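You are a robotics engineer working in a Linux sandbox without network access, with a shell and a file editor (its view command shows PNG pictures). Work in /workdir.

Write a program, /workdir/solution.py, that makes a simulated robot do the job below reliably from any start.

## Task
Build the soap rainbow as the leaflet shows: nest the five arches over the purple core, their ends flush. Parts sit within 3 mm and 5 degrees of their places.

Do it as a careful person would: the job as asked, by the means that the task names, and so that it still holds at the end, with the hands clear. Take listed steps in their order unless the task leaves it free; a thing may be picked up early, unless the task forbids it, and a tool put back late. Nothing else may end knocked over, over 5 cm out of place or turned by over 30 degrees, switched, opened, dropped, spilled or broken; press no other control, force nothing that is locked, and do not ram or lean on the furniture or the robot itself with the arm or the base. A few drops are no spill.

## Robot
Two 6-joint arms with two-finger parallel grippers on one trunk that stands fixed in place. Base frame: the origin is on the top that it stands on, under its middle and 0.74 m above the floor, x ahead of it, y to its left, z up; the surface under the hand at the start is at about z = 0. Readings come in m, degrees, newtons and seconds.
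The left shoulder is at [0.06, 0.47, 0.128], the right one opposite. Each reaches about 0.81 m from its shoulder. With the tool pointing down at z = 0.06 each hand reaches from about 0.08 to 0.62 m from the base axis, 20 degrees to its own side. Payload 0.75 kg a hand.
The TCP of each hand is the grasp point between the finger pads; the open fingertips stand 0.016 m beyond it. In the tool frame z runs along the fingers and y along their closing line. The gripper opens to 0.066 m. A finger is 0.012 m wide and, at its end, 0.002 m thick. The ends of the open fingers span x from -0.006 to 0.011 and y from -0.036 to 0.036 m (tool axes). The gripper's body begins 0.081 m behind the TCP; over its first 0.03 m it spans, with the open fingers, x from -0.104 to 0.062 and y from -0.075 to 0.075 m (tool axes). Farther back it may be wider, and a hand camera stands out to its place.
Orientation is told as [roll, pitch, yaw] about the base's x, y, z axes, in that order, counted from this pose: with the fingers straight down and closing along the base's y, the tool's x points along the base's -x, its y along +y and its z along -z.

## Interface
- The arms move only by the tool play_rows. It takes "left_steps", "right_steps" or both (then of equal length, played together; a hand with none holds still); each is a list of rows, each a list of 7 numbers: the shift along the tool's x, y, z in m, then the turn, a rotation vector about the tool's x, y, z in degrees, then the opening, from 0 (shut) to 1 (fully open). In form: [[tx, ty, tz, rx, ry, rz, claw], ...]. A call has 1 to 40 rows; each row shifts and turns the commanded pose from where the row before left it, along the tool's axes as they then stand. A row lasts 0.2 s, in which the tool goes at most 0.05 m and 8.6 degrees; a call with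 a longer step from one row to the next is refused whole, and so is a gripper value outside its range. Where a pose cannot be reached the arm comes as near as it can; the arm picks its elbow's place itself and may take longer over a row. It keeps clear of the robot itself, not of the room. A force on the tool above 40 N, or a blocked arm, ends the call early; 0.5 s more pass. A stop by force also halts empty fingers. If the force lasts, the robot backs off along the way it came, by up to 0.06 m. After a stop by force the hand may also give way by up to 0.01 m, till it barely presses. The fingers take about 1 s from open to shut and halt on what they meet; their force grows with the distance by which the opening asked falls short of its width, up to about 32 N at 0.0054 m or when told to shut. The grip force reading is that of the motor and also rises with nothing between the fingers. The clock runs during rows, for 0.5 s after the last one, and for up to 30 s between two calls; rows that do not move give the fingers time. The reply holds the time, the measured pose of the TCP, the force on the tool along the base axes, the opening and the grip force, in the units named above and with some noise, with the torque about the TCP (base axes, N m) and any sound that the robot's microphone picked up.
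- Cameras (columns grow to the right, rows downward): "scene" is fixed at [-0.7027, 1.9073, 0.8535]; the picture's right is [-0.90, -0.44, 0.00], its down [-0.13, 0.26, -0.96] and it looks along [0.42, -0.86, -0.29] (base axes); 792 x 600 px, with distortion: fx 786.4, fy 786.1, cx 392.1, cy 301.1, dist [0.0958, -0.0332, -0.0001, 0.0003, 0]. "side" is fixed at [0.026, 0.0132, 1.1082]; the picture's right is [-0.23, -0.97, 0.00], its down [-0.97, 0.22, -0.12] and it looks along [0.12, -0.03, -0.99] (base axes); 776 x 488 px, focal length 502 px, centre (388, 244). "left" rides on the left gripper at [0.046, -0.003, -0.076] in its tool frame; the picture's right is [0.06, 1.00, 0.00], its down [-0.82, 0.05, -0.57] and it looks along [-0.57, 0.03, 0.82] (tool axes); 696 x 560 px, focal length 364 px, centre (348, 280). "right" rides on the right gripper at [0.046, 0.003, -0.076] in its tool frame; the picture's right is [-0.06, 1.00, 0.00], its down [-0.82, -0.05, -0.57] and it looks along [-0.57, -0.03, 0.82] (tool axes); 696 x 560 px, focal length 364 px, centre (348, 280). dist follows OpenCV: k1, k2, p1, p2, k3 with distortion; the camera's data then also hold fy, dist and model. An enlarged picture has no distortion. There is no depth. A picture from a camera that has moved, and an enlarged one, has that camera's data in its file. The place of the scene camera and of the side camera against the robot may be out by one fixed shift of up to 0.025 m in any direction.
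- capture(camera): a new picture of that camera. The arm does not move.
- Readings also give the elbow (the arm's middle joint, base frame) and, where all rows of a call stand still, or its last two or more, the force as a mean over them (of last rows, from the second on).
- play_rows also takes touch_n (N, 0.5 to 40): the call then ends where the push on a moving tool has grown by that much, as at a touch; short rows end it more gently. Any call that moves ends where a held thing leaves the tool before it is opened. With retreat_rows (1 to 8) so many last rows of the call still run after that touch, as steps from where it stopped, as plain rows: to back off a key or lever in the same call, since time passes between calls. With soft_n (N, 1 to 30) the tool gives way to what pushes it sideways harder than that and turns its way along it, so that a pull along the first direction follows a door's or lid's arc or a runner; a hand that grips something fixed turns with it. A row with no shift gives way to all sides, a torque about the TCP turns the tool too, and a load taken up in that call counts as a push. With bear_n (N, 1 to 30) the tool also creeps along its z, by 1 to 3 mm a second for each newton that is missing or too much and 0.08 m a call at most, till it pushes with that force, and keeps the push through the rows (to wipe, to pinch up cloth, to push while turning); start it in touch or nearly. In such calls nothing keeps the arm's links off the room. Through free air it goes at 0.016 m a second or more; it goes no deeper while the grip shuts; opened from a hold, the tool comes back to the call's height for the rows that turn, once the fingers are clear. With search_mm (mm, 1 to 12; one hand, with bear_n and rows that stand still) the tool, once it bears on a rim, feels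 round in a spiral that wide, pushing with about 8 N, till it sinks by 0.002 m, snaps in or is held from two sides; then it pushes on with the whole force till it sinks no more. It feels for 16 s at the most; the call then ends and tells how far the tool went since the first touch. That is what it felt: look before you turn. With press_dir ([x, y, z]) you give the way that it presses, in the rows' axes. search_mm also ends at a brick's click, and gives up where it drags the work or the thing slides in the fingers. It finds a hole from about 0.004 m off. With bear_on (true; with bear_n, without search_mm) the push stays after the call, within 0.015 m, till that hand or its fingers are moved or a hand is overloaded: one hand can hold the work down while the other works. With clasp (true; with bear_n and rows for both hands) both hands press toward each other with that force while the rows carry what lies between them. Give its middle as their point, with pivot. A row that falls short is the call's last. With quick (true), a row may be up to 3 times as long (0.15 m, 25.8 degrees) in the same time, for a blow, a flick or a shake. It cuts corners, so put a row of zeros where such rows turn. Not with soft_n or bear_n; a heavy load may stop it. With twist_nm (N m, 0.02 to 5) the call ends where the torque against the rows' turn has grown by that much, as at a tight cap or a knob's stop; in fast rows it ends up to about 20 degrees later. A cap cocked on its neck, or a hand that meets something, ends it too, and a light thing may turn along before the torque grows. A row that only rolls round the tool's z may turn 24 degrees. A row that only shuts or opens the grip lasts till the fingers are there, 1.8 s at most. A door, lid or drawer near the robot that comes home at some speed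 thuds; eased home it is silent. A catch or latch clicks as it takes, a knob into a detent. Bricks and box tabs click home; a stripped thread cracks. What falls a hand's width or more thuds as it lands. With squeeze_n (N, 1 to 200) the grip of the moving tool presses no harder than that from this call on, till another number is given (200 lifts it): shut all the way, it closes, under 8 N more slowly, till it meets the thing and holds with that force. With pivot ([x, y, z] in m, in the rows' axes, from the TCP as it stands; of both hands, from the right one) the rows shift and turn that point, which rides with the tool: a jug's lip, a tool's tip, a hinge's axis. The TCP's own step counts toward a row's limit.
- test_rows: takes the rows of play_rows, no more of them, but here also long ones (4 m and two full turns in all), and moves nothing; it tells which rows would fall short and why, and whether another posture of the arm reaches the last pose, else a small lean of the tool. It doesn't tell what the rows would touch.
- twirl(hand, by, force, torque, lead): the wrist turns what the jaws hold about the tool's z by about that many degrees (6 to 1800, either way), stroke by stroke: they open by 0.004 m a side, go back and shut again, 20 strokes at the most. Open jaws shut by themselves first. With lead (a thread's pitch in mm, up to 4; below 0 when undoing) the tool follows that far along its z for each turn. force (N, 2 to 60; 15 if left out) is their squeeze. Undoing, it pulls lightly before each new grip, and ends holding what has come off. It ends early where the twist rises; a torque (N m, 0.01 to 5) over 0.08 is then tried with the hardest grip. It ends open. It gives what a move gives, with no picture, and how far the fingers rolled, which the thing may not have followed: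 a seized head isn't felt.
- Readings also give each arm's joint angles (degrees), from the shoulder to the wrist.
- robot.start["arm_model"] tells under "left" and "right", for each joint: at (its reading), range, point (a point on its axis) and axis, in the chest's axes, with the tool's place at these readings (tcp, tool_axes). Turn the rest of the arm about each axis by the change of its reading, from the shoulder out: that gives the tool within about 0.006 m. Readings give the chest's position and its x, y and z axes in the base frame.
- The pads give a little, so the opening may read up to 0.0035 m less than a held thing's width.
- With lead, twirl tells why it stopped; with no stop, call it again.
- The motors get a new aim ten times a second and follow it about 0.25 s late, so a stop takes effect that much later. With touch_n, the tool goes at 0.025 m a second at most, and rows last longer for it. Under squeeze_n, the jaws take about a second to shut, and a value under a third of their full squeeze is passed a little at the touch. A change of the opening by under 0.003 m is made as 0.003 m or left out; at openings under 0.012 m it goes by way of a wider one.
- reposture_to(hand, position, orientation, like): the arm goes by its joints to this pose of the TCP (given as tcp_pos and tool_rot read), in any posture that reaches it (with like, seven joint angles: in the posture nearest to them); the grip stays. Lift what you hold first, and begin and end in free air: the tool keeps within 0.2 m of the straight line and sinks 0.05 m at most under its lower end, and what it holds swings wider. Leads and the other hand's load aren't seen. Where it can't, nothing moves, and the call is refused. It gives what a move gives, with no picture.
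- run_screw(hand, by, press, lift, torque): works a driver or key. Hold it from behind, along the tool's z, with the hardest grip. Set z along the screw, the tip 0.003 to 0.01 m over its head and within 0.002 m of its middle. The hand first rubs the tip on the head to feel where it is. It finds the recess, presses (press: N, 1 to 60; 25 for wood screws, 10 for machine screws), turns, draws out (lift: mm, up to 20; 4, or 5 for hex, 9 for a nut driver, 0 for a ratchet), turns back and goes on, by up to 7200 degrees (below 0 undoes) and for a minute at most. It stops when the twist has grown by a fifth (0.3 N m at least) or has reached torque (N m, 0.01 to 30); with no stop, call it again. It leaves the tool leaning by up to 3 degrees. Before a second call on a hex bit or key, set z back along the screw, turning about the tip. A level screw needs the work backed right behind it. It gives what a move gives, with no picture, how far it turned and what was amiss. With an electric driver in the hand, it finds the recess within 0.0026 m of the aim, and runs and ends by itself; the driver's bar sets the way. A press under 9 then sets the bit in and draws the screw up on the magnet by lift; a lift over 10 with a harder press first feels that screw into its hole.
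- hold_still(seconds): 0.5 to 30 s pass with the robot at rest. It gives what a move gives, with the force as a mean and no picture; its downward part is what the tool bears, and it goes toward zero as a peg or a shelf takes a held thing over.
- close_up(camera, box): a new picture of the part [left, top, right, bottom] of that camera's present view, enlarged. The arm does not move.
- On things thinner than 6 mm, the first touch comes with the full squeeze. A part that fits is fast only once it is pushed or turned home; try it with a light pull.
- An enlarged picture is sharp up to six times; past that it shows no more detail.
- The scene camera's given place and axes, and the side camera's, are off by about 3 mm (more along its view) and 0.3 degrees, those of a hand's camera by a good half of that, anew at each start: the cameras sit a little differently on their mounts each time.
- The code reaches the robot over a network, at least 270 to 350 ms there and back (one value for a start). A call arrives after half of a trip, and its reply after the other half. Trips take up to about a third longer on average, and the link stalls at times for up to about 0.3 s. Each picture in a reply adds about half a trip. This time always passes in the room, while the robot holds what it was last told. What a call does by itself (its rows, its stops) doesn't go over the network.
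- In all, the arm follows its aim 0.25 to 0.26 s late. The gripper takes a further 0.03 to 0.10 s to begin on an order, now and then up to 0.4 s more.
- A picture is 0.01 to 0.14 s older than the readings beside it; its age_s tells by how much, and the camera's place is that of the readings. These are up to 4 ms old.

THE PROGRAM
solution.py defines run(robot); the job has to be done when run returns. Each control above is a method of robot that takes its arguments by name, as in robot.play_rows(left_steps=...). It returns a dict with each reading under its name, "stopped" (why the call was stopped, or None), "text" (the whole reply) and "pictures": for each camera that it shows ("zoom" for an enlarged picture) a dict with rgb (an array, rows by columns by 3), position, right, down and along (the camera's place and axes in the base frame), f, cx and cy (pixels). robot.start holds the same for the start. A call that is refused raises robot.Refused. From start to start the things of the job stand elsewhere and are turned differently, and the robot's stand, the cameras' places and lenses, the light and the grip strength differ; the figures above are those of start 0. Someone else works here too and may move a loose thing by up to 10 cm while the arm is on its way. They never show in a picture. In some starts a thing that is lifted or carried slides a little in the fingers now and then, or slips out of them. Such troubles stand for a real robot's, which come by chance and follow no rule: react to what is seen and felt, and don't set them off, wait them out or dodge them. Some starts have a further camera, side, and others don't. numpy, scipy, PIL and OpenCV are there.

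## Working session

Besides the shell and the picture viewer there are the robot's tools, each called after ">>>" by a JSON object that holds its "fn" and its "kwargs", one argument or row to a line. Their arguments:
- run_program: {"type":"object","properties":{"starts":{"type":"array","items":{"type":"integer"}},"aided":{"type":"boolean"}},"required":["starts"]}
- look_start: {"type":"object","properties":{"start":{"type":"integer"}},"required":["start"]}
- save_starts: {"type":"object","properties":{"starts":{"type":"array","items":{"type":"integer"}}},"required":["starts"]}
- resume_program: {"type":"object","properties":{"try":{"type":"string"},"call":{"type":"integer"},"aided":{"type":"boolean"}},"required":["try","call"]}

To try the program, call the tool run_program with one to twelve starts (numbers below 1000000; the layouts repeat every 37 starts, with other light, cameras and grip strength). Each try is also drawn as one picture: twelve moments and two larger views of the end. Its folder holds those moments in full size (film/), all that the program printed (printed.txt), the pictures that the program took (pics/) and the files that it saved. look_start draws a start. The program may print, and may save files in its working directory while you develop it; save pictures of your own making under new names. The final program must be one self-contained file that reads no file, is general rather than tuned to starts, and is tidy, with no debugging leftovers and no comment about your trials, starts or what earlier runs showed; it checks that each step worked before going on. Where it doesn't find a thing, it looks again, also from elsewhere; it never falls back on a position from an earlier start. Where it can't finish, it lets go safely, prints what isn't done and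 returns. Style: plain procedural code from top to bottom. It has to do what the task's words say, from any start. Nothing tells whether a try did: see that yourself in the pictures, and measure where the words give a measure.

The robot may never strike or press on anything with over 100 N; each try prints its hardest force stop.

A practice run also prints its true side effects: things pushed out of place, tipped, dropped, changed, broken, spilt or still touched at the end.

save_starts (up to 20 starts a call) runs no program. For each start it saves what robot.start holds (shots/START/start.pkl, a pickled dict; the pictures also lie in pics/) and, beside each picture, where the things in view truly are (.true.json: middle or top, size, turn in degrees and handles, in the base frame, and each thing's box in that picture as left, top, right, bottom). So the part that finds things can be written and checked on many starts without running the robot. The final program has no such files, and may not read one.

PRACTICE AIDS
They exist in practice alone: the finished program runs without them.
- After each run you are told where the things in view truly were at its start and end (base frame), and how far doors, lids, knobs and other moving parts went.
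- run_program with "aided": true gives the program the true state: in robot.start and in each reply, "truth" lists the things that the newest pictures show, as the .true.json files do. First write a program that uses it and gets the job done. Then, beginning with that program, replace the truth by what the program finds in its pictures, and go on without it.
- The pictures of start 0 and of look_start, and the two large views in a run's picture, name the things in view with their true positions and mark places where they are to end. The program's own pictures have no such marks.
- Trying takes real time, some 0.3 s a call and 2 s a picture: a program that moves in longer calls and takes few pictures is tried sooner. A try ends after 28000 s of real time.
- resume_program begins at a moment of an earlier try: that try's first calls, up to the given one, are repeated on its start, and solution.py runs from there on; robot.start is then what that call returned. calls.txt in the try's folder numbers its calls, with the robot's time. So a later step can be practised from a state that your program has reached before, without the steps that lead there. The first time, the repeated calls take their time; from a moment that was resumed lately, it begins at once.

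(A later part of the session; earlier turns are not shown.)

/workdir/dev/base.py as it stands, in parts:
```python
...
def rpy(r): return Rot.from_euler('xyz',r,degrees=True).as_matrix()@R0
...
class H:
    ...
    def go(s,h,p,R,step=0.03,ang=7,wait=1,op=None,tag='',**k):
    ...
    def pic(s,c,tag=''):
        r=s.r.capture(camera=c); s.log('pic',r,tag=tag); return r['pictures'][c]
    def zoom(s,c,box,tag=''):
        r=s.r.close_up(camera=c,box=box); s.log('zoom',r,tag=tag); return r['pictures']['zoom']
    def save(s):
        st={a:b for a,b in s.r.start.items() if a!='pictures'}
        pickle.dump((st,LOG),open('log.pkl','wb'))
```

```bash
cd /workdir; ls runs/004_start5 runs/004_start5/pics | tr '\n' ' '; head -62 runs/004_start5/printed.txt | cut -c1-110 | sed 's/ op 0.06.*//'
cat > dev/sheet.py <<'E'
import sys,cv2,numpy as np,os
def sheet(files,name,cols=3,w=620):
    ims=[]
    for f in files:
        im=cv2.imread(f); hgt=int(w*560/696)
        s=min(w/im.shape[1],hgt/im.shape[0]); im=cv2.resize(im,None,fx=s,fy=s,interpolation=cv2.INTER_AREA)
        o=np.zeros((hgt,w,3),np.uint8); o[:im.shape[0],:im.shape[1]]=im[:hgt,:w]
        cv2.putText(o,os.path.basename(f)[:-4],(5,hgt-8),0,0.6,(0,255,255),2); ims.append(o)
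    while len(ims)%cols: ims.append(ims[0]*0)
    cv2.imwrite(name,np.vstack([np.hstack(ims[i:i+cols]) for i in range(0,len(ims),cols)]))
if __name__=='__main__':
    sheet(sys.argv[3:],'/workdir/v/s.png',int(sys.argv[1]),int(sys.argv[2]))
E
python3 dev/sheet.py 4 480 $(ls runs/004_start5/pics/*.png | grep -v /000_ | head -12)
```

```text
runs/004_start5: calls.txt film film.png log.pkl pics printed.txt solution.py  runs/004_start5/pics: 000_left.json 000_left.png 000_right.json 000_right.png 000_scene.json 000_scene.png 000_side.json 000_side.png 004_right.json 004_right.png 010_right.json 010_right.png 012_right.json 012_right.png 101_right.json 101_right.png 102_zoom.json 102_zoom.png 104_right.json 104_right.png 107_right.json 107_right.png 109_right.json 109_right.png 110_zoom.json 110_zoom.png 113_right.json 113_right.png 115_right.json 115_right.png 118_right.json 118_right.png 120_right.json 120_right.png /workdir/runs/004_start5 ['.link', 'solution.py', 'printed.txt', 'pics']
1  left [0.3  0.42 0.25] err [0.8 0.1 0.4] [-1.   0.2  0. ] F [5.9, -2.6, 3.1]
2  right [ 0.24 -0.1   0.2 ] err [ 0.6 -3.  -1.4] [-0.8  0.  -0.8] F [-5.5, -11.2, -4.0]
4 still right [ 0.24 -0.1   0.2 ] err [ 0.8 -2.5 -1.5] [-0.8 -0.1 -0.7] F [-4.1, -9.9, -3.7]
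5 still right [ 0.24 -0.1   0.2 ] err [ 0.7 -2.2 -1.3] [-0.8 -0.1 -0.7] F [-4.8, -9.1, -3.7]
6 still right [ 0.24 -0.1   0.2 ] err [ 0.8 -2.  -1.2] [-0.8 -0.1 -0.7] F [-4.5, -8.8, -3.0]
7  right [ 0.24 -0.1   0.14] err [2.5 1.3 4.3] [ 0.1 -0.5 -0.6] F [-0.1, 0.9, 4.1]
9  right [ 0.24 -0.1   0.1 ] err [2.3 1.5 3.7] [-0.  -0.5 -0.5] F [0.9, 1.6, 4.0]
11 small right [ 0.241 -0.1    0.1  ] err [1.1 1.7 2.9] [-0.  -0.4 -0.5] F [-0.1, -0.2, 4.3]
12 small right [ 0.242 -0.1    0.1  ] err [0.1 1.6 2.7] [-0.1 -0.4 -0.4] F [-1.3, -0.2, 3.2]
13 small right [ 0.243 -0.1    0.1  ] err [-0.8  1.3  2.3] [-0.1 -0.4 -0.3] F [-1.1, -1.6, 2.2]
14 small right [ 0.244 -0.1    0.1  ] err [-1.9  1.   1.4] [-0.2 -0.3 -0.2] F [-4.5, -4.7, -0.1]
15 small right [ 0.245 -0.1    0.1  ] err [-2.   0.9  0.5] [-0.3 -0.3 -0.2] F [-4.2, -5.4, 0.7]
16 small right [ 0.246 -0.1    0.1  ] err [-2.1  0.2  0.8] [-0.3 -0.3 -0.2] F [-3.8, -4.5, 0.7]
17 small right [ 0.245 -0.1    0.1  ] err [-1.   0.2  0.8] [-0.3 -0.3 -0.2] F [-3.1, -5.7, 0.3]
18 small right [ 0.244 -0.1    0.1  ] err [0.1 0.2 0.8] [-0.3 -0.3 -0.2] F [-2.4, -1.1, 1.3]
19 small right [ 0.243 -0.1    0.1  ] err [1.2 0.2 0.7] [-0.4 -0.3 -0.2] F [-0.4, -0.9, 0.9]
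20 small right [ 0.242 -0.1    0.1  ] err [2.2 0.1 0.7] [-0.4 -0.3 -0.2] F [0.3, 2.3, 1.1]
21 small right [ 0.241 -0.1    0.1  ] err [3.1 0.  0.6] [-0.4 -0.3 -0.2] F [2.1, 3.8, 1.1]
22 small right [ 0.24 -0.1   0.1 ] err [ 4.  -0.1  0.5] [-0.4 -0.3 -0.2] F [2.2, 2.7, 0.7]
23 small right [ 0.239 -0.1    0.1  ] err [4.5 0.1 0.4] [-0.4 -0.3 -0.2] F [4.2, 4.9, 2.9]
24 small right [ 0.238 -0.1    0.1  ] err [4.9 0.4 0.3] [-0.4 -0.3 -0.2] F [4.0, 5.7, 1.2]
25 small right [ 0.237 -0.1    0.1  ] err [ 4.6  0.3 -0.2] [-0.5 -0.2 -0.2] F [5.9, 7.4, 0.8]
26 small right [ 0.236 -0.1    0.1  ] err [ 5.2  0.5 -0.5] [-0.6 -0.2 -0.2] F [4.2, 6.7, 2.2]
27 small right [ 0.235 -0.1    0.1  ] err [ 4.9  0.2 -1.5] [-0.7 -0.2 -0.2] F [5.8, 8.6, 0.9]
28 small right [ 0.234 -0.1    0.1  ] err [ 3.9  0.1 -2.1] [-0.8 -0.1 -0.3] F [4.9, 8.4, 0.0]
29 small right [ 0.235 -0.1    0.1  ] err [ 2.4  0.1 -2.2] [-0.8 -0.1 -0.2] F [3.8, 6.4, -0.8]
30 small right [ 0.236 -0.1    0.1  ] err [ 1.4  0.2 -2.3] [-0.7 -0.1 -0.2] F [2.1, 6.3, -0.2]
31 small right [ 0.237 -0.1    0.1  ] err [ 0.4  0.1 -2.3] [-0.7 -0.1 -0.2] F [1.7, 3.7, 0.3]
32 small right [ 0.238 -0.1    0.1  ] err [-0.4  0.  -2.4] [-0.8 -0.1 -0.2] F [-2.0, -1.2, -1.7]
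33 small right [ 0.239 -0.1    0.1  ] err [-1.4 -0.1 -2.2] [-0.9 -0.1 -0.2] F [-3.4, -3.7, -3.4]
34 small right [ 0.24 -0.1   0.1 ] err [-1.6 -0.3 -2.1] [-0.8 -0.1 -0.2] F [-3.2, -3.4, -1.7]
35 small right [ 0.24  -0.099  0.1  ] err [-1.4 -1.2 -2. ] [-0.8 -0.1 -0.2] F [-3.9, -6.7, -3.0]
36 small right [ 0.24  -0.098  0.1  ] err [-1.2 -1.4 -0.5] [-0.7 -0.2 -0.2] F [-5.7, -9.3, -2.5]
37 small right [ 0.24  -0.097  0.1  ] err [-0.4 -1.6 -0.3] [-0.7 -0.2 -0.2] F [-6.0, -10.3, -1.9]
38 small right [ 0.24  -0.096  0.1  ] err [-0.1 -2.2 -0.4] [-0.7 -0.2 -0.2] F [-5.0, -11.4, -1.5]
39 small right [ 0.24  -0.095  0.1  ] err [ 0.5 -1.3 -0.3] [-0.7 -0.2 -0.2] F [-5.1, -10.0, -1.5]
40 small right [ 0.24  -0.094  0.1  ] err [ 0.6 -2.1 -0.2] [-0.7 -0.2 -0.2] F [-4.8, -10.5, -1.5]
41 small right [ 0.24  -0.095  0.1  ] err [ 1.  -0.6 -0.1] [-0.6 -0.2 -0.2] F [-1.2, -1.6, 0.8]
42 small right [ 0.24  -0.096  0.1  ] err [ 1.2  0.7 -0.2] [-0.5 -0.3 -0.2] F [1.2, 2.8, 2.0]
43 small right [ 0.24  -0.097  0.1  ] err [ 1.3  1.6 -0.2] [-0.5 -0.3 -0.2] F [0.3, 0.9, 1.5]
44 small right [ 0.24  -0.098  0.1  ] err [ 1.4  2.8 -0.5] [-0.5 -0.3 -0.2] F [2.8, 6.4, 1.6]
45 small right [ 0.24  -0.099  0.1  ] err [ 0.6  2.3 -1.9] [-0.7 -0.2 -0.2] F [3.0, 8.5, 1.2]
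46 small right [ 0.24 -0.1   0.1 ] err [ 0.   2.1 -3.8] [-0.9 -0.1 -0.2] F [4.4, 11.0, 0.2]
47 small right [ 0.24  -0.101  0.1  ] err [ 0.   2.2 -4.2] [-1.   0.  -0.2] F [4.2, 11.6, -0.4]
48 small right [ 0.24  -0.102  0.1  ] err [ 0.   2.9 -4.5] [-1.   0.  -0.2] F [3.9, 11.2, -0.6]
49 small right [ 0.24  -0.103  0.1  ] err [ 0.3  2.6 -5. ] [-1.   0.  -0.2] F [4.8, 11.3, 0.0]
50 small right [ 0.24  -0.104  0.1  ] err [ 0.2  3.2 -4.6] [-1.   0.  -0.2] F [5.0, 12.1, -0.4]
51 small right [ 0.24  -0.105  0.1  ] err [ 0.1  2.4 -5.2] [-1.   0.  -0.1] F [4.3, 11.7, -0.6]
52 small right [ 0.24  -0.106  0.1  ] err [ 0.1  2.5 -4.6] [-1.   0.  -0.1] F [4.8, 11.3, 0.4]
53 small right [ 0.24  -0.105  0.1  ] err [ 0.1  1.4 -4.6] [-1.   0.  -0.1] F [3.6, 7.6, -2.0]
54 small right [ 0.24  -0.104  0.1  ] err [ 0.1  0.2 -4.5] [-1.1  0.  -0.2] F [1.0, 2.2, -2.4]
55 small right [ 0.24  -0.103  0.1  ] err [ 0.2 -0.8 -4.4] [-1.   0.  -0.2] F [0.4, 2.0, -2.6]
56 small right [ 0.24  -0.102  0.1  ] err [ 0.2 -1.8 -4.3] [-1.   0.  -0.2] F [-1.0, -1.2, -2.7]
57 small right [ 0.24  -0.101  0.1  ] err [ 0.3 -2.7 -4.1] [-1.   0.  -0.2] F [-3.4, -4.2, -2.4]
58 small right [ 0.24 -0.1   0.1 ] err [ 0.5 -3.1 -3.1] [-0.9 -0.1 -0.2] F [-4.0, -7.7, -2.6]
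59 small right [ 0.24  -0.1    0.101] err [ 0.4 -3.2 -3.7] [-1.   0.  -0.2] F [-2.7, -7.5, -3.2]
60 small right [ 0.24  -0.1    0.102] err [ 0.5 -3.  -4.6] [-1.   0.  -0.2] F [-2.4, -4.9, -2.7]
61 small right [ 0.24  -0.1    0.103] err [ 0.8 -2.7 -4.1] [-1.1  0.  -0.2] F [-3.0, -7.2, -4.1]
62 small right [ 0.24  -0.1    0.104] err [ 0.6 -2.9 -4.6] [-1.2  0.  -0.2] F [-2.0, -5.8, -3.0]
63 small right [ 0.24  -0.1    0.105] err [ 0.5 -2.6 -4.6] [-1.1  0.  -0.2] F [-2.7, -6.4, -3.4]
64 small right [ 0.24  -0.1    0.106] err [ 0.7 -3.  -4.9] [-1.3  0.1 -0.2] F [-3.2, -5.8, -4.3]
```

View /workdir/v/s.png

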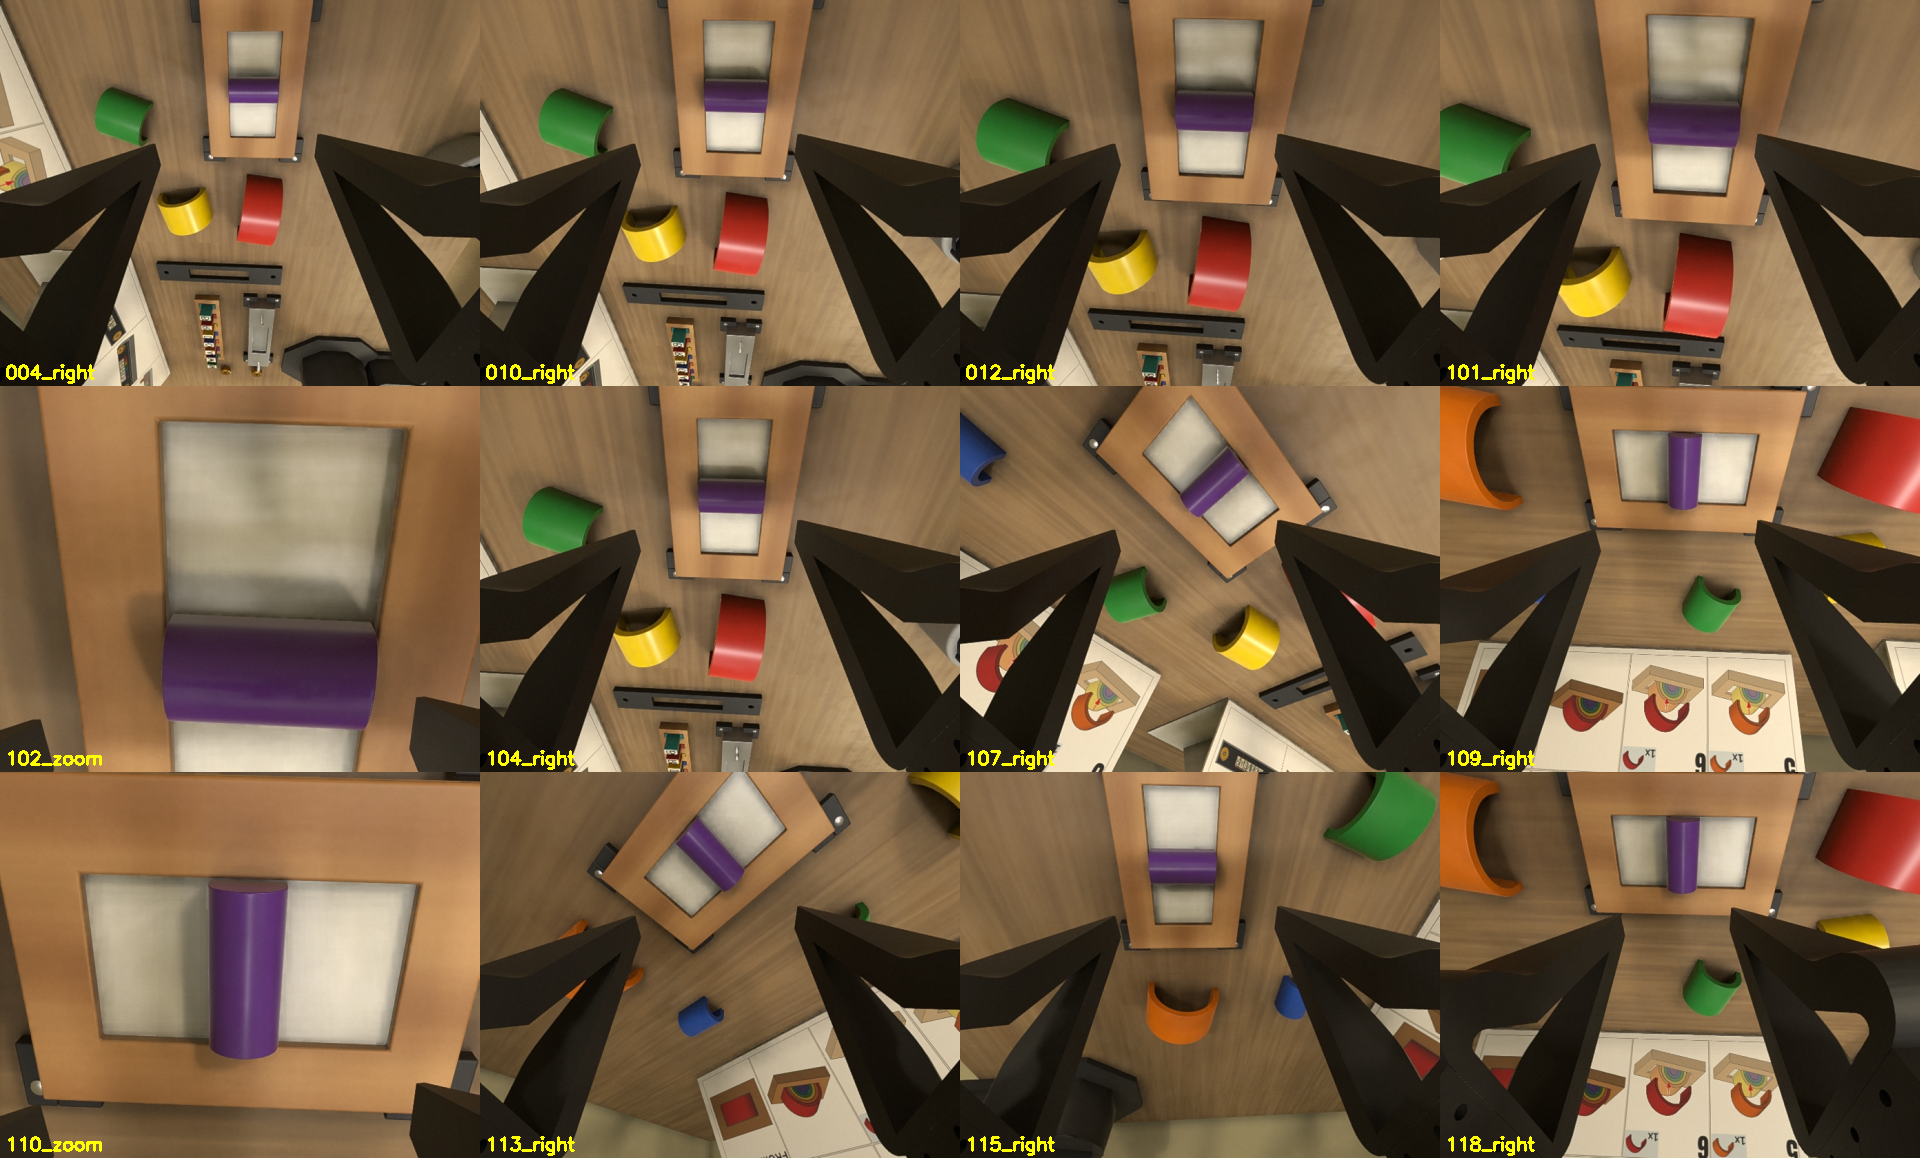

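```bash
cd /workdir; cat runs/004_start5/pics/110_zoom.json; head -12 runs/004_start5/calls.txt; python3 - <<'E'
import cv2,numpy as np
a=cv2.imread('runs/004_start5/pics/110_zoom.png'); print(a.shape)
b=cv2.imread('runs/004_start5/pics/120_right.png')
c=cv2.imread('runs/004_start5/pics/102_zoom.png')
A=cv2.resize(a[120:440,260:660],None,fx=2,fy=2,interpolation=cv2.INTER_CUBIC)
C=cv2.resize(c[230:550,220:620],None,fx=2,fy=2,interpolation=cv2.INTER_CUBIC)
B=np.zeros((640,700,3),np.uint8); B[:560,:696]=b
cv2.imwrite('v/s.png',np.hstack([A,C,B]))
E
```

```text
{"position": [0.1956, -0.0965, 0.2094], "right": [0.0559, 0.9982, -0.0202], "down": [0.819, -0.0344, 0.5729], "along": [0.5711, -0.0486, -0.8195], "f": 843.3, "cx": 343.4, "cy": 649.6, "age_s": 0.107}1 3.5 s play_rows
2 7.2 s play_rows
3 7.6 s capture
4 9.0 s play_rows
5 10.2 s play_rows
6 11.6 s play_rows
7 13.0 s play_rows
8 13.3 s capture
9 15.0 s play_rows
10 15.3 s capture
11 16.5 s play_rows
12 17.6 s play_rows
(560, 696, 3)
```

View /workdir/v/s.png

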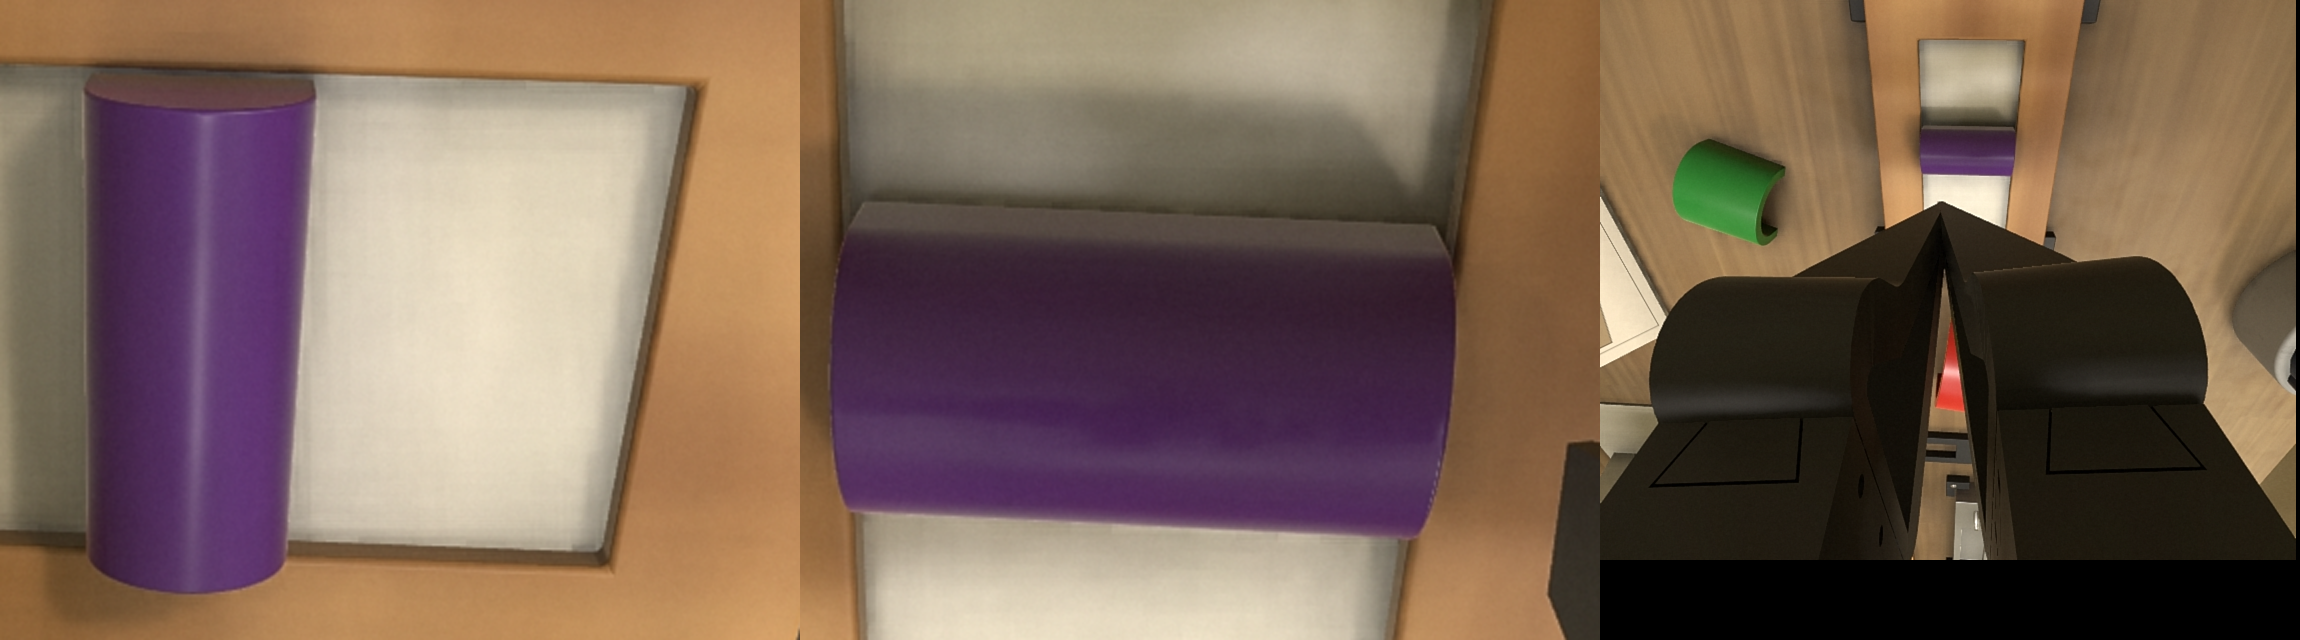

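```bash
cd /workdir; cat > dev/vis0.py <<'E'
import numpy as np, cv2, json, pickle, glob, os
from scipy.spatial.transform import Rotation as Rot
from scipy.ndimage import map_coordinates, gaussian_filter1d
def load(f):
    d=json.load(open(f[:-4]+'.json')); d['rgb']=cv2.imread(f)[:,:,::-1].copy()
    d['R']=np.array([d['right'],d['down'],d['along']]).T
    u,_,v=np.linalg.svd(d['R']); d['R']=u@v; d['t']=np.array(d['position']); return d
def proj(d,R,t,P):
    q=(P-t)@R
    return np.stack([d['cx']+d['f']*q[...,0]/q[...,2],d['cy']+d['f']*q[...,1]/q[...,2]],-1)
E
python3 - <<'E'
import sys; sys.path.insert(0,'dev')
from vis0 import *
np.set_printoptions(linewidth=200)
d=load('runs/004_start5/pics/101_right.png'); im=d['rgb'].astype(int)
row=im[70:76].mean(0)
for a,b in((228,244),(296,312),(436,452),(508,524)):
    print(a); print(row[a:b].T.round().astype(int))
d=load('runs/004_start5/pics/110_zoom.png'); im=d['rgb'].astype(int)
print(im[148:168,450:460].mean(1).T.round().astype(int))
print(im[380:402,450:460].mean(1).T.round().astype(int))
print(im[270:276,575:600].mean(0).T.round().astype(int))
E
```

```text
228
[[ 81  78  77  78  89 124 142 149 149 150 149 148 148 147 149 149]
 [ 66  64  62  62  64  88  98 103 103 104 102 102 104 102 103 104]
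 [ 48  47  46  42  39  55  60  63  62  64  63  62  63  62  62  63]]
296
[[162 162 161 150 128  98  95 117 140 140 142 144 152 158 164 168]
 [116 116 115 107  92  70  75 103 128 130 132 134 142 148 153 156]
 [ 71  71  70  64  55  41  52  84 110 112 114 116 123 126 131 134]]
436
[[142 136 129 120 108  99  93  91  90  86  80  79  81 100 125 140]
 [129 125 119 110  99  90  86  84  81  77  67  62  57  69  87  98]
 [104 101  95  88  79  71  68  66  65  60  48  40  31  36  48  56]]
508
[[127 128 130 130 130 131 132 132 133 134 135 132 122 108  99  96]
 [ 86  87  89  88  89  89  90  90  92  92  92  90  85  78  76  76]
 [ 51  52  53  52  53  54  54  54  55  56  54  53  51  50  52  55]]
[[185 184 184 185 183 178 166 154 139 126 172 173 172 167 169 171 172 174 176 176]
 [138 138 137 137 135 130 118 108  99  96 154 162 163 159 161 163 164 166 168 168]
 [ 90  89  89  90  88  82  71  64  60  66 133 146 149 146 147 148 150 151 152 152]]
[[208 209 208 208 201 196 192 189 180 174 174 170 115 103 108 108 109 110 109 120 138 154]
 [196 197 195 195 188 184 180 177 168 161 162 156  96  80  83  83  83  83  79  84  96 109]
 [175 176 174 174 168 164 160 158 149 142 142 135  74  56  58  57  56  56  50  50  57  67]]
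[[180 179 176 170 166 161 162 165 136  99 101 106 109  94  98 119 136 155 174 186 190 190 191 190 191]
 [171 170 167 162 158 153 154 155 124  83  83  86  87  68  67  82  93 109 127 138 141 141 141 142 142]
 [155 154 150 146 141 135 136 138 106  65  62  64  63  42  36  45  53  65  82  91  93  92  92  92  93]]
```

```bash
cd /workdir; cat > dev/ba.py <<'E'
import sys; sys.path.insert(0,'/workdir/dev')
from vis0 import *
from scipy.optimize import least_squares
np.set_printoptions(linewidth=200,suppress=True,precision=2)
def feats(d):
    im=cv2.GaussianBlur(d['rgb'].astype(np.float32),(0,0),0.7)+3
    R,G,B=im[...,0],im[...,1],im[...,2]
    return dict(wood=(R-B)/(R+B),mould=(R-G)/(R+G),purple=(B-G)/(R+G+B),lum=im.max(2))
def profile(F,uv,n,L):
    s=np.arange(-L,L+.01,.5); t=n[:,::-1]*[1,-1]
    return s,np.mean([map_coordinates(F,(uv[:,None]+n[:,None]*s[None,:,None]+k*t[:,None]).T[::-1],order=1,mode='nearest').T for k in(-2,-1,0,1,2)],0)
def model(g,cam):
    # returns P, outward normal, kind
    ox,oy,px,py,H,r,zc,l=g
    P=[];N=[];K=[]
    u=np.linspace(-.92,.92,30)
    for k,(a,b) in(('mould',(ox,oy)),('wood',(px,py))):
        for s in(-1,1):
            P+=[[x*a,s*b,H] for x in u]; N+=[[0,s,0]]*len(u); K+=[k]*len(u)
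            P+=[[s*a,x*b,H] for x in u[::2]]; N+=[[s,0,0]]*len(u[::2]); K+=[k]*len(u[::2])
    P=np.array(P);N=np.array(N,float);T=np.cross([0,0,1],N);K=np.array(K)
    ok=np.where(K=='mould',((cam-P)*N).sum(1)<0.003,True)
    # core silhouette
    v=np.array([cam[0],cam[2]-zc]); a0=np.arctan2(v[1],v[0]); da=np.arccos(r/np.linalg.norm(v))
    P2=[];N2=[];T2=[];o2=[]
    for a in(a0-da,a0+da):
        for x in u[::2]:
            P2.append([r*np.cos(a),x*l,zc+r*np.sin(a)]);N2.append([np.cos(a),0,np.sin(a)]);T2.append([0,1,0]);o2.append(0<a<np.pi)
    for s in(-1,1):
        for a in a0+da*np.linspace(-.8,.8,12):
            P2.append([r*np.cos(a),s*l,zc+r*np.sin(a)]);N2.append([0,s,0]);T2.append([-np.sin(a),0,np.cos(a)]);o2.append(s*cam[1]<l and 0<a<np.pi)
    return np.vstack([P,P2]),np.vstack([N,N2]),np.vstack([T,T2]),np.r_[K,['purple']*len(P2)],np.r_[ok,o2]
def measure(d,R,t,g,L):
    P,N,T,K,ok=model(g,t)
    uv=proj(d,R,t,P); tt=proj(d,R,t,P+1e-4*T)-uv; tt/=np.linalg.norm(tt,axis=1)[:,None]
    n=tt[:,::-1]*[1,-1]; n*=np.sign(((proj(d,R,t,P+1e-4*N)-uv)*n).sum(1))[:,None]
    off=np.zeros(len(P)); h,w=d['rgb'].shape[:2]
    ok=ok&(uv>4).all(1)&(uv<[w-4,h-4]).all(1)
    s,lum=profile(d['F']['lum'],uv,n,L); ok&=lum.min(1)>45
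    s,pp=profile(d['F']['purple'],uv,n,L); ok&=(K=='purple')|(pp.max(1)<0)
    for k,sg in(('mould',-1),('wood',1),('purple',-1)):
        m=K==k; s,p=profile(d['F'][k],uv[m],n[m],L); gr=sg*np.gradient(p,axis=1)
        i=np.clip(gr.argmax(1),1,len(s)-2); j=np.arange(len(i)); a,b,c=gr[j,i-1],gr[j,i],gr[j,i+1]
        off[m]=s[i]+.5*np.clip(.5*(a-c)/(a-2*b+c-1e-9),-1,1)
    return uv+n*off[:,None],n,ok,K
def posed(R,t,x): return R@Rot.from_rotvec(x[:3]).as_matrix(),t+x[3:]
def resid(d,R,t,g,m):
    P=model(g,t)[0]; return (((proj(d,R,t,P)-m[0])*m[1]).sum(1))[m[2]]
G0=np.array([.07,.046,.047,.0235,.025,.011,.028,.0225])
def fit(d,R,t,g,Ls=(30,20,12,6,4,3)):
    for L in Ls:
        m=measure(d,R,t,g,L*max(1,d['f']/600))
        x=least_squares(lambda x:np.r_[resid(d,*posed(R,t,x),g,m),x[:3]*L*3,x[3:]*L*10],np.zeros(6),loss='cauchy',f_scale=L/8).x
        R,t=posed(R,t,x)
    return R,t,m
MR=Rot.from_euler('z',-90,degrees=True).as_matrix()
if __name__=='__main__':
    Mt=np.array([.24,-.1,0]); D=[]
    for f in sorted(glob.glob('/workdir/runs/004_start5/pics/*.png'))[4:]:
        d=load(f); d['F']=feats(d); d['cx']-=.5; d['cy']-=.5; d['name']=f[-13:-4]
        R,t=MR.T@d['R'],MR.T@(d['t']-Mt)
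        ys,xs=np.nonzero(cv2.erode((d['F']['purple']>.08).astype(np.uint8),np.ones((3,3)))); 
        ray=R@[(np.median(xs)-d['cx'])/d['f'],(np.median(ys)-d['cy'])/d['f'],1]; want=np.array([0,0,.033])-t
        R=Rot.align_vectors([want],[ray])[0].as_matrix()@R
        d['Rm'],d['tm'],d['m']=fit(d,R,t,G0); D.append(d)
    g=G0.copy()
    for it in range(3):
        free=[1,2,3,5,6,7]
        def fun(x):
            gg=g.copy(); gg[free]+=x[:6]
            return np.concatenate([resid(d,*posed(d['Rm'],d['tm'],x[6+6*i:12+6*i]),gg,d['m']) for i,d in enumerate(D)])
        x=least_squares(fun,np.zeros(6+6*len(D)),loss='cauchy',f_scale=.4,x_scale=1e-3).x
        g[free]+=x[:6]
        for i,d in enumerate(D):
            d['Rm'],d['tm']=posed(d['Rm'],d['tm'],x[6+6*i:12+6*i]); d['m']=measure(d,d['Rm'],d['tm'],g,3*max(1,d['f']/600))
        print(g*1e3)
    ims=[]
    for d in D:
        r=resid(d,d['Rm'],d['tm'],g,d['m']); K=d['m'][3][d['m'][2]]
        Rw,tw=MR@d['Rm'],MR@d['tm']+Mt
        dR=Rw@d['R'].T; 
        tcp=d['t']+d['R']@np.array([0.0,0.0055,0.0885])
        print(d['name'],[ (k,int((K==k).sum()),round(float(np.median(np.abs(r[K==k]))),2)) for k in('mould','wood','purple')],'cam',(tw-d['t'])*1e3,'tcp',(tw+dR@(tcp-d['t'])-tcp)*1e3,'rot',np.degrees(Rot.from_matrix(dR).as_rotvec()))
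        im=d['rgb'][:,:,::-1].copy()
        for p in proj(d,d['Rm'],d['tm'],model(g,d['tm'])[0])[d['m'][2]]: cv2.circle(im,tuple(np.round(p).astype(int)),1,(0,255,0),-1)
        cv2.imwrite('/workdir/v/o_'+d['name']+'.png',im)
E
python3 dev/ba.py; python3 dev/sheet.py 4 480 v/o_*.png
```

```text
[70.   45.74 45.69 22.8  25.   10.06 30.84 21.74]
[70.   45.72 45.61 22.75 25.    9.94 31.3  21.67]
[70.   45.83 45.77 22.81 25.    9.93 31.33 21.73]
004_right [('mould', 72, 0.15), ('wood', 74, 0.15), ('purple', 39, 0.14)] cam [ 1.09  4.8  -0.23] tcp [ 1.11  2.48 -1.96] rot [-2.09 -2.88  3.84]
010_right [('mould', 68, 0.18), ('wood', 74, 0.14), ('purple', 39, 0.14)] cam [0.66 3.64 1.22] tcp [ 0.1   1.44 -0.51] rot [-2.06 -2.98  4.44]
012_right [('mould', 67, 0.21), ('wood', 74, 0.27), ('purple', 39, 0.19)] cam [0.37 3.47 2.23] tcp [-0.51  1.17  0.41] rot [-2.15 -3.04  4.87]
101_right [('mould', 66, 0.26), ('wood', 74, 0.32), ('purple', 39, 0.24)] cam [0.56 3.06 2.87] tcp [-0.84  0.8   1.05] rot [-2.09 -2.79  5.07]
/102_zoom [('mould', 24, 0.37), ('wood', 46, 0.32), ('purple', 39, 0.42)] cam [-1.6   1.33  2.  ] tcp [-1.8   0.03  0.96] rot [-1.37 -3.87  5.11]
104_right [('mould', 73, 0.24), ('wood', 74, 0.15), ('purple', 39, 0.17)] cam [0.55 3.48 1.58] tcp [-0.03  1.27 -0.04] rot [-1.95 -2.89  4.61]
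107_right [('mould', 66, 0.21), ('wood', 69, 0.56), ('purple', 54, 1.0)] cam [14.99 21.6   3.09] tcp [ 9.8  23.49  1.27] rot [-0.97  1.82  4.64]
109_right [('mould', 57, 0.27), ('wood', 77, 0.29), ('purple', 42, 0.27)] cam [ 1.85 -0.65 -0.98] tcp [3.91 2.58 0.57] rot [-0.99 -1.52  4.51]
/110_zoom [('mould', 48, 0.5), ('wood', 82, 0.17), ('purple', 42, 0.6)] cam [-1.86  1.61 -2.4 ] tcp [1.62 3.87 0.39] rot [-1.81 -2.71  4.45]
113_right [('mould', 55, 0.32), ('wood', 71, 0.15), ('purple', 27, 0.13)] cam [ 1.24  1.97 -1.19] tcp [6.21 3.4  0.8 ] rot [-1.38 -1.42  4.48]
115_right [('mould', 60, 0.14), ('wood', 73, 0.3), ('purple', 39, 0.38)] cam [-4.74  1.5  -0.91] tcp [ 3.75  0.76 -0.16] rot [-0.69 -3.39  4.5 ]
118_right [('mould', 54, 0.34), ('wood', 77, 0.28), ('purple', 42, 0.09)] cam [ 1.12 -0.68 -1.09] tcp [3.46 2.64 0.69] rot [-0.9  -1.76  4.47]
120_right [('mould', 59, 0.3), ('wood', 70, 0.14), ('purple', 39, 0.13)] cam [0.39 3.62 1.16] tcp [-0.06  1.39 -0.53] rot [-2.04 -3.02  4.52]
```

```bash
cd /workdir; cat > dev/e2.py <<'E'
def box(p,P,w):
    q=(np.array(P)-p['position']); a=np.array([q@p['right'],q@p['down']])/(q@p['along'])
    if 'dist' in p: r2=a@a; a=a*(1+p['dist'][0]*r2+p['dist'][1]*r2*r2)
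    u=np.array([p['cx'],p['cy']])+p['f']*a; hh=w*p['rgb'].shape[0]/p['rgb'].shape[1]
    return [int(u[0]-w/2),int(u[1]-hh/2),int(u[0]+w/2),int(u[1]+hh/2)]
def run(robot):
    h=H(robot)
    T={t['name']:t for t in robot.start['truth']}
    h.go('left',[0.3,0.42,0.25],rpy([0,0,0]))
    S=robot.start['pictures']
    h.zoom('side',box(S['side'],[.24,-.1,.02],170))
    for c in('blue','green','yellow','orange','red'): h.zoom('scene',box(S['scene'],T[c+' soap arch']['centre'],135))
    h.zoom('scene',box(S['scene'],[.24,-.1,.02],160))
    h.go('right',[.24,-.06,.2],rpy([0,0,90]))
    h.go('right',[.24,-.1,.09],rpy([-35,0,90])@np.eye(3) if False else Rot.from_euler('x',-20,degrees=True).as_matrix()@rpy([0,0,90]))
    robot.hold_still(seconds=20)
    h.pic('right')
    h.zoom('right',[200,20,500,260])
    h.save()
E
cat dev/base.py dev/e2.py > solution.py
```

```text
(no output)
```

>>> {"fn": "run_program", "kwargs": {
  "starts": [5],
  "aided": true
}}

```text
start 5: the program ran to its end; ended at 35 s after 13 calls; force stops 0; side effects: none; picture: runs/005_start5/film.png
truly, at the start (base frame, m): blue soap arch middle [0.367, -0.247, 0.013], turned -2.0 degrees; green soap arch middle [0.378, -0.067, 0.017], turned -110.0 degrees; yellow soap arch middle [0.328, 0.052, 0.02], turned 10.0 degrees; orange soap arch middle [0.236, -0.258, 0.024], turned 172.0 degrees; red soap arch middle [0.231, 0.051, 0.027], turned -98.0 degrees; clamp frame middle [0.29, 0.188, 0.004], turned 0.0 degrees; rainbow mould middle [0.24, -0.1, 0.02], turned -90.0 degrees; teal letter block middle [0.315, 0.27, 0.021], turned -90.0 degrees; rainbow leaflet middle [0.569, -0.161, 0.133], turned -89.0 degrees; letter rack middle [0.315, 0.36, 0.006], turned -90.0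 degrees; stamp leaflet middle [0.529, 0.36, 0.133], turned -90.0 degrees; soap stamp body middle [0.217, 0.36, 0.02], turned -90.0 degrees
truly, at the end (base frame, m): blue soap arch middle [0.367, -0.247, 0.013], turned -2.0 degrees; green soap arch middle [0.378, -0.067, 0.017], turned -110.0 degrees; yellow soap arch middle [0.328, 0.052, 0.02], turned 10.0 degrees; orange soap arch middle [0.236, -0.258, 0.024], turned 172.0 degrees; red soap arch middle [0.231, 0.051, 0.027], turned -98.0 degrees; rainbow mould middle [0.24, -0.1, 0.02], turned -90.0 degrees; letter rack middle [0.315, 0.36, 0.006], turned -90.0 degrees; soap stamp body middle [0.217, 0.36, 0.02], turned -90.0 degrees; teal letter block middle [0.315, 0.27, 0.021], turned -90.0 degrees; stamp leaflet middle [0.529, 0.36, 0.133], turned -90.0 degrees; clamp frame middle [0.29, 0.188, 0.004], turned 0.0 degrees; rainbow leaflet middle [0.569, -0.161, 0.133], turned -89.0 degrees
1  left [0.3  0.42 0.25] err [0.9 0.  0.4] [-0.9  0.2  0.1] F [6.0, -2.5, 3.1] op 0.0659 0.1
9  right [ 0.24 -0.06  0.2 ] err [ 1.4 -1.6 -1.6] [-0.6 -0.3 -0.4] F [-3.2, -7.4, -3.1] op 0.0659 0.2
10  right [ 0.24 -0.1   0.09] err [5.4 0.2 3.6] [ 0.6 -0.3  0.1] F [2.1, 1.6, 3.8] op 0.0659 0.1
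```

```bash
cd /workdir; ls runs/005_start5/pics/*.png | tr '\n' ' '; python3 dev/sheet.py 3 660 $(ls runs/005_start5/pics/*.png | grep -v /000_ | head -12)
```

```text
runs/005_start5/pics/000_left.png runs/005_start5/pics/000_right.png runs/005_start5/pics/000_scene.png runs/005_start5/pics/000_side.png runs/005_start5/pics/002_zoom.png runs/005_start5/pics/003_zoom.png runs/005_start5/pics/004_zoom.png runs/005_start5/pics/006_zoom.png runs/005_start5/pics/007_zoom.png runs/005_start5/pics/008_zoom.png runs/005_start5/pics/009_zoom.png runs/005_start5/pics/015_right.png runs/005_start5/pics/016_zoom.png 
```

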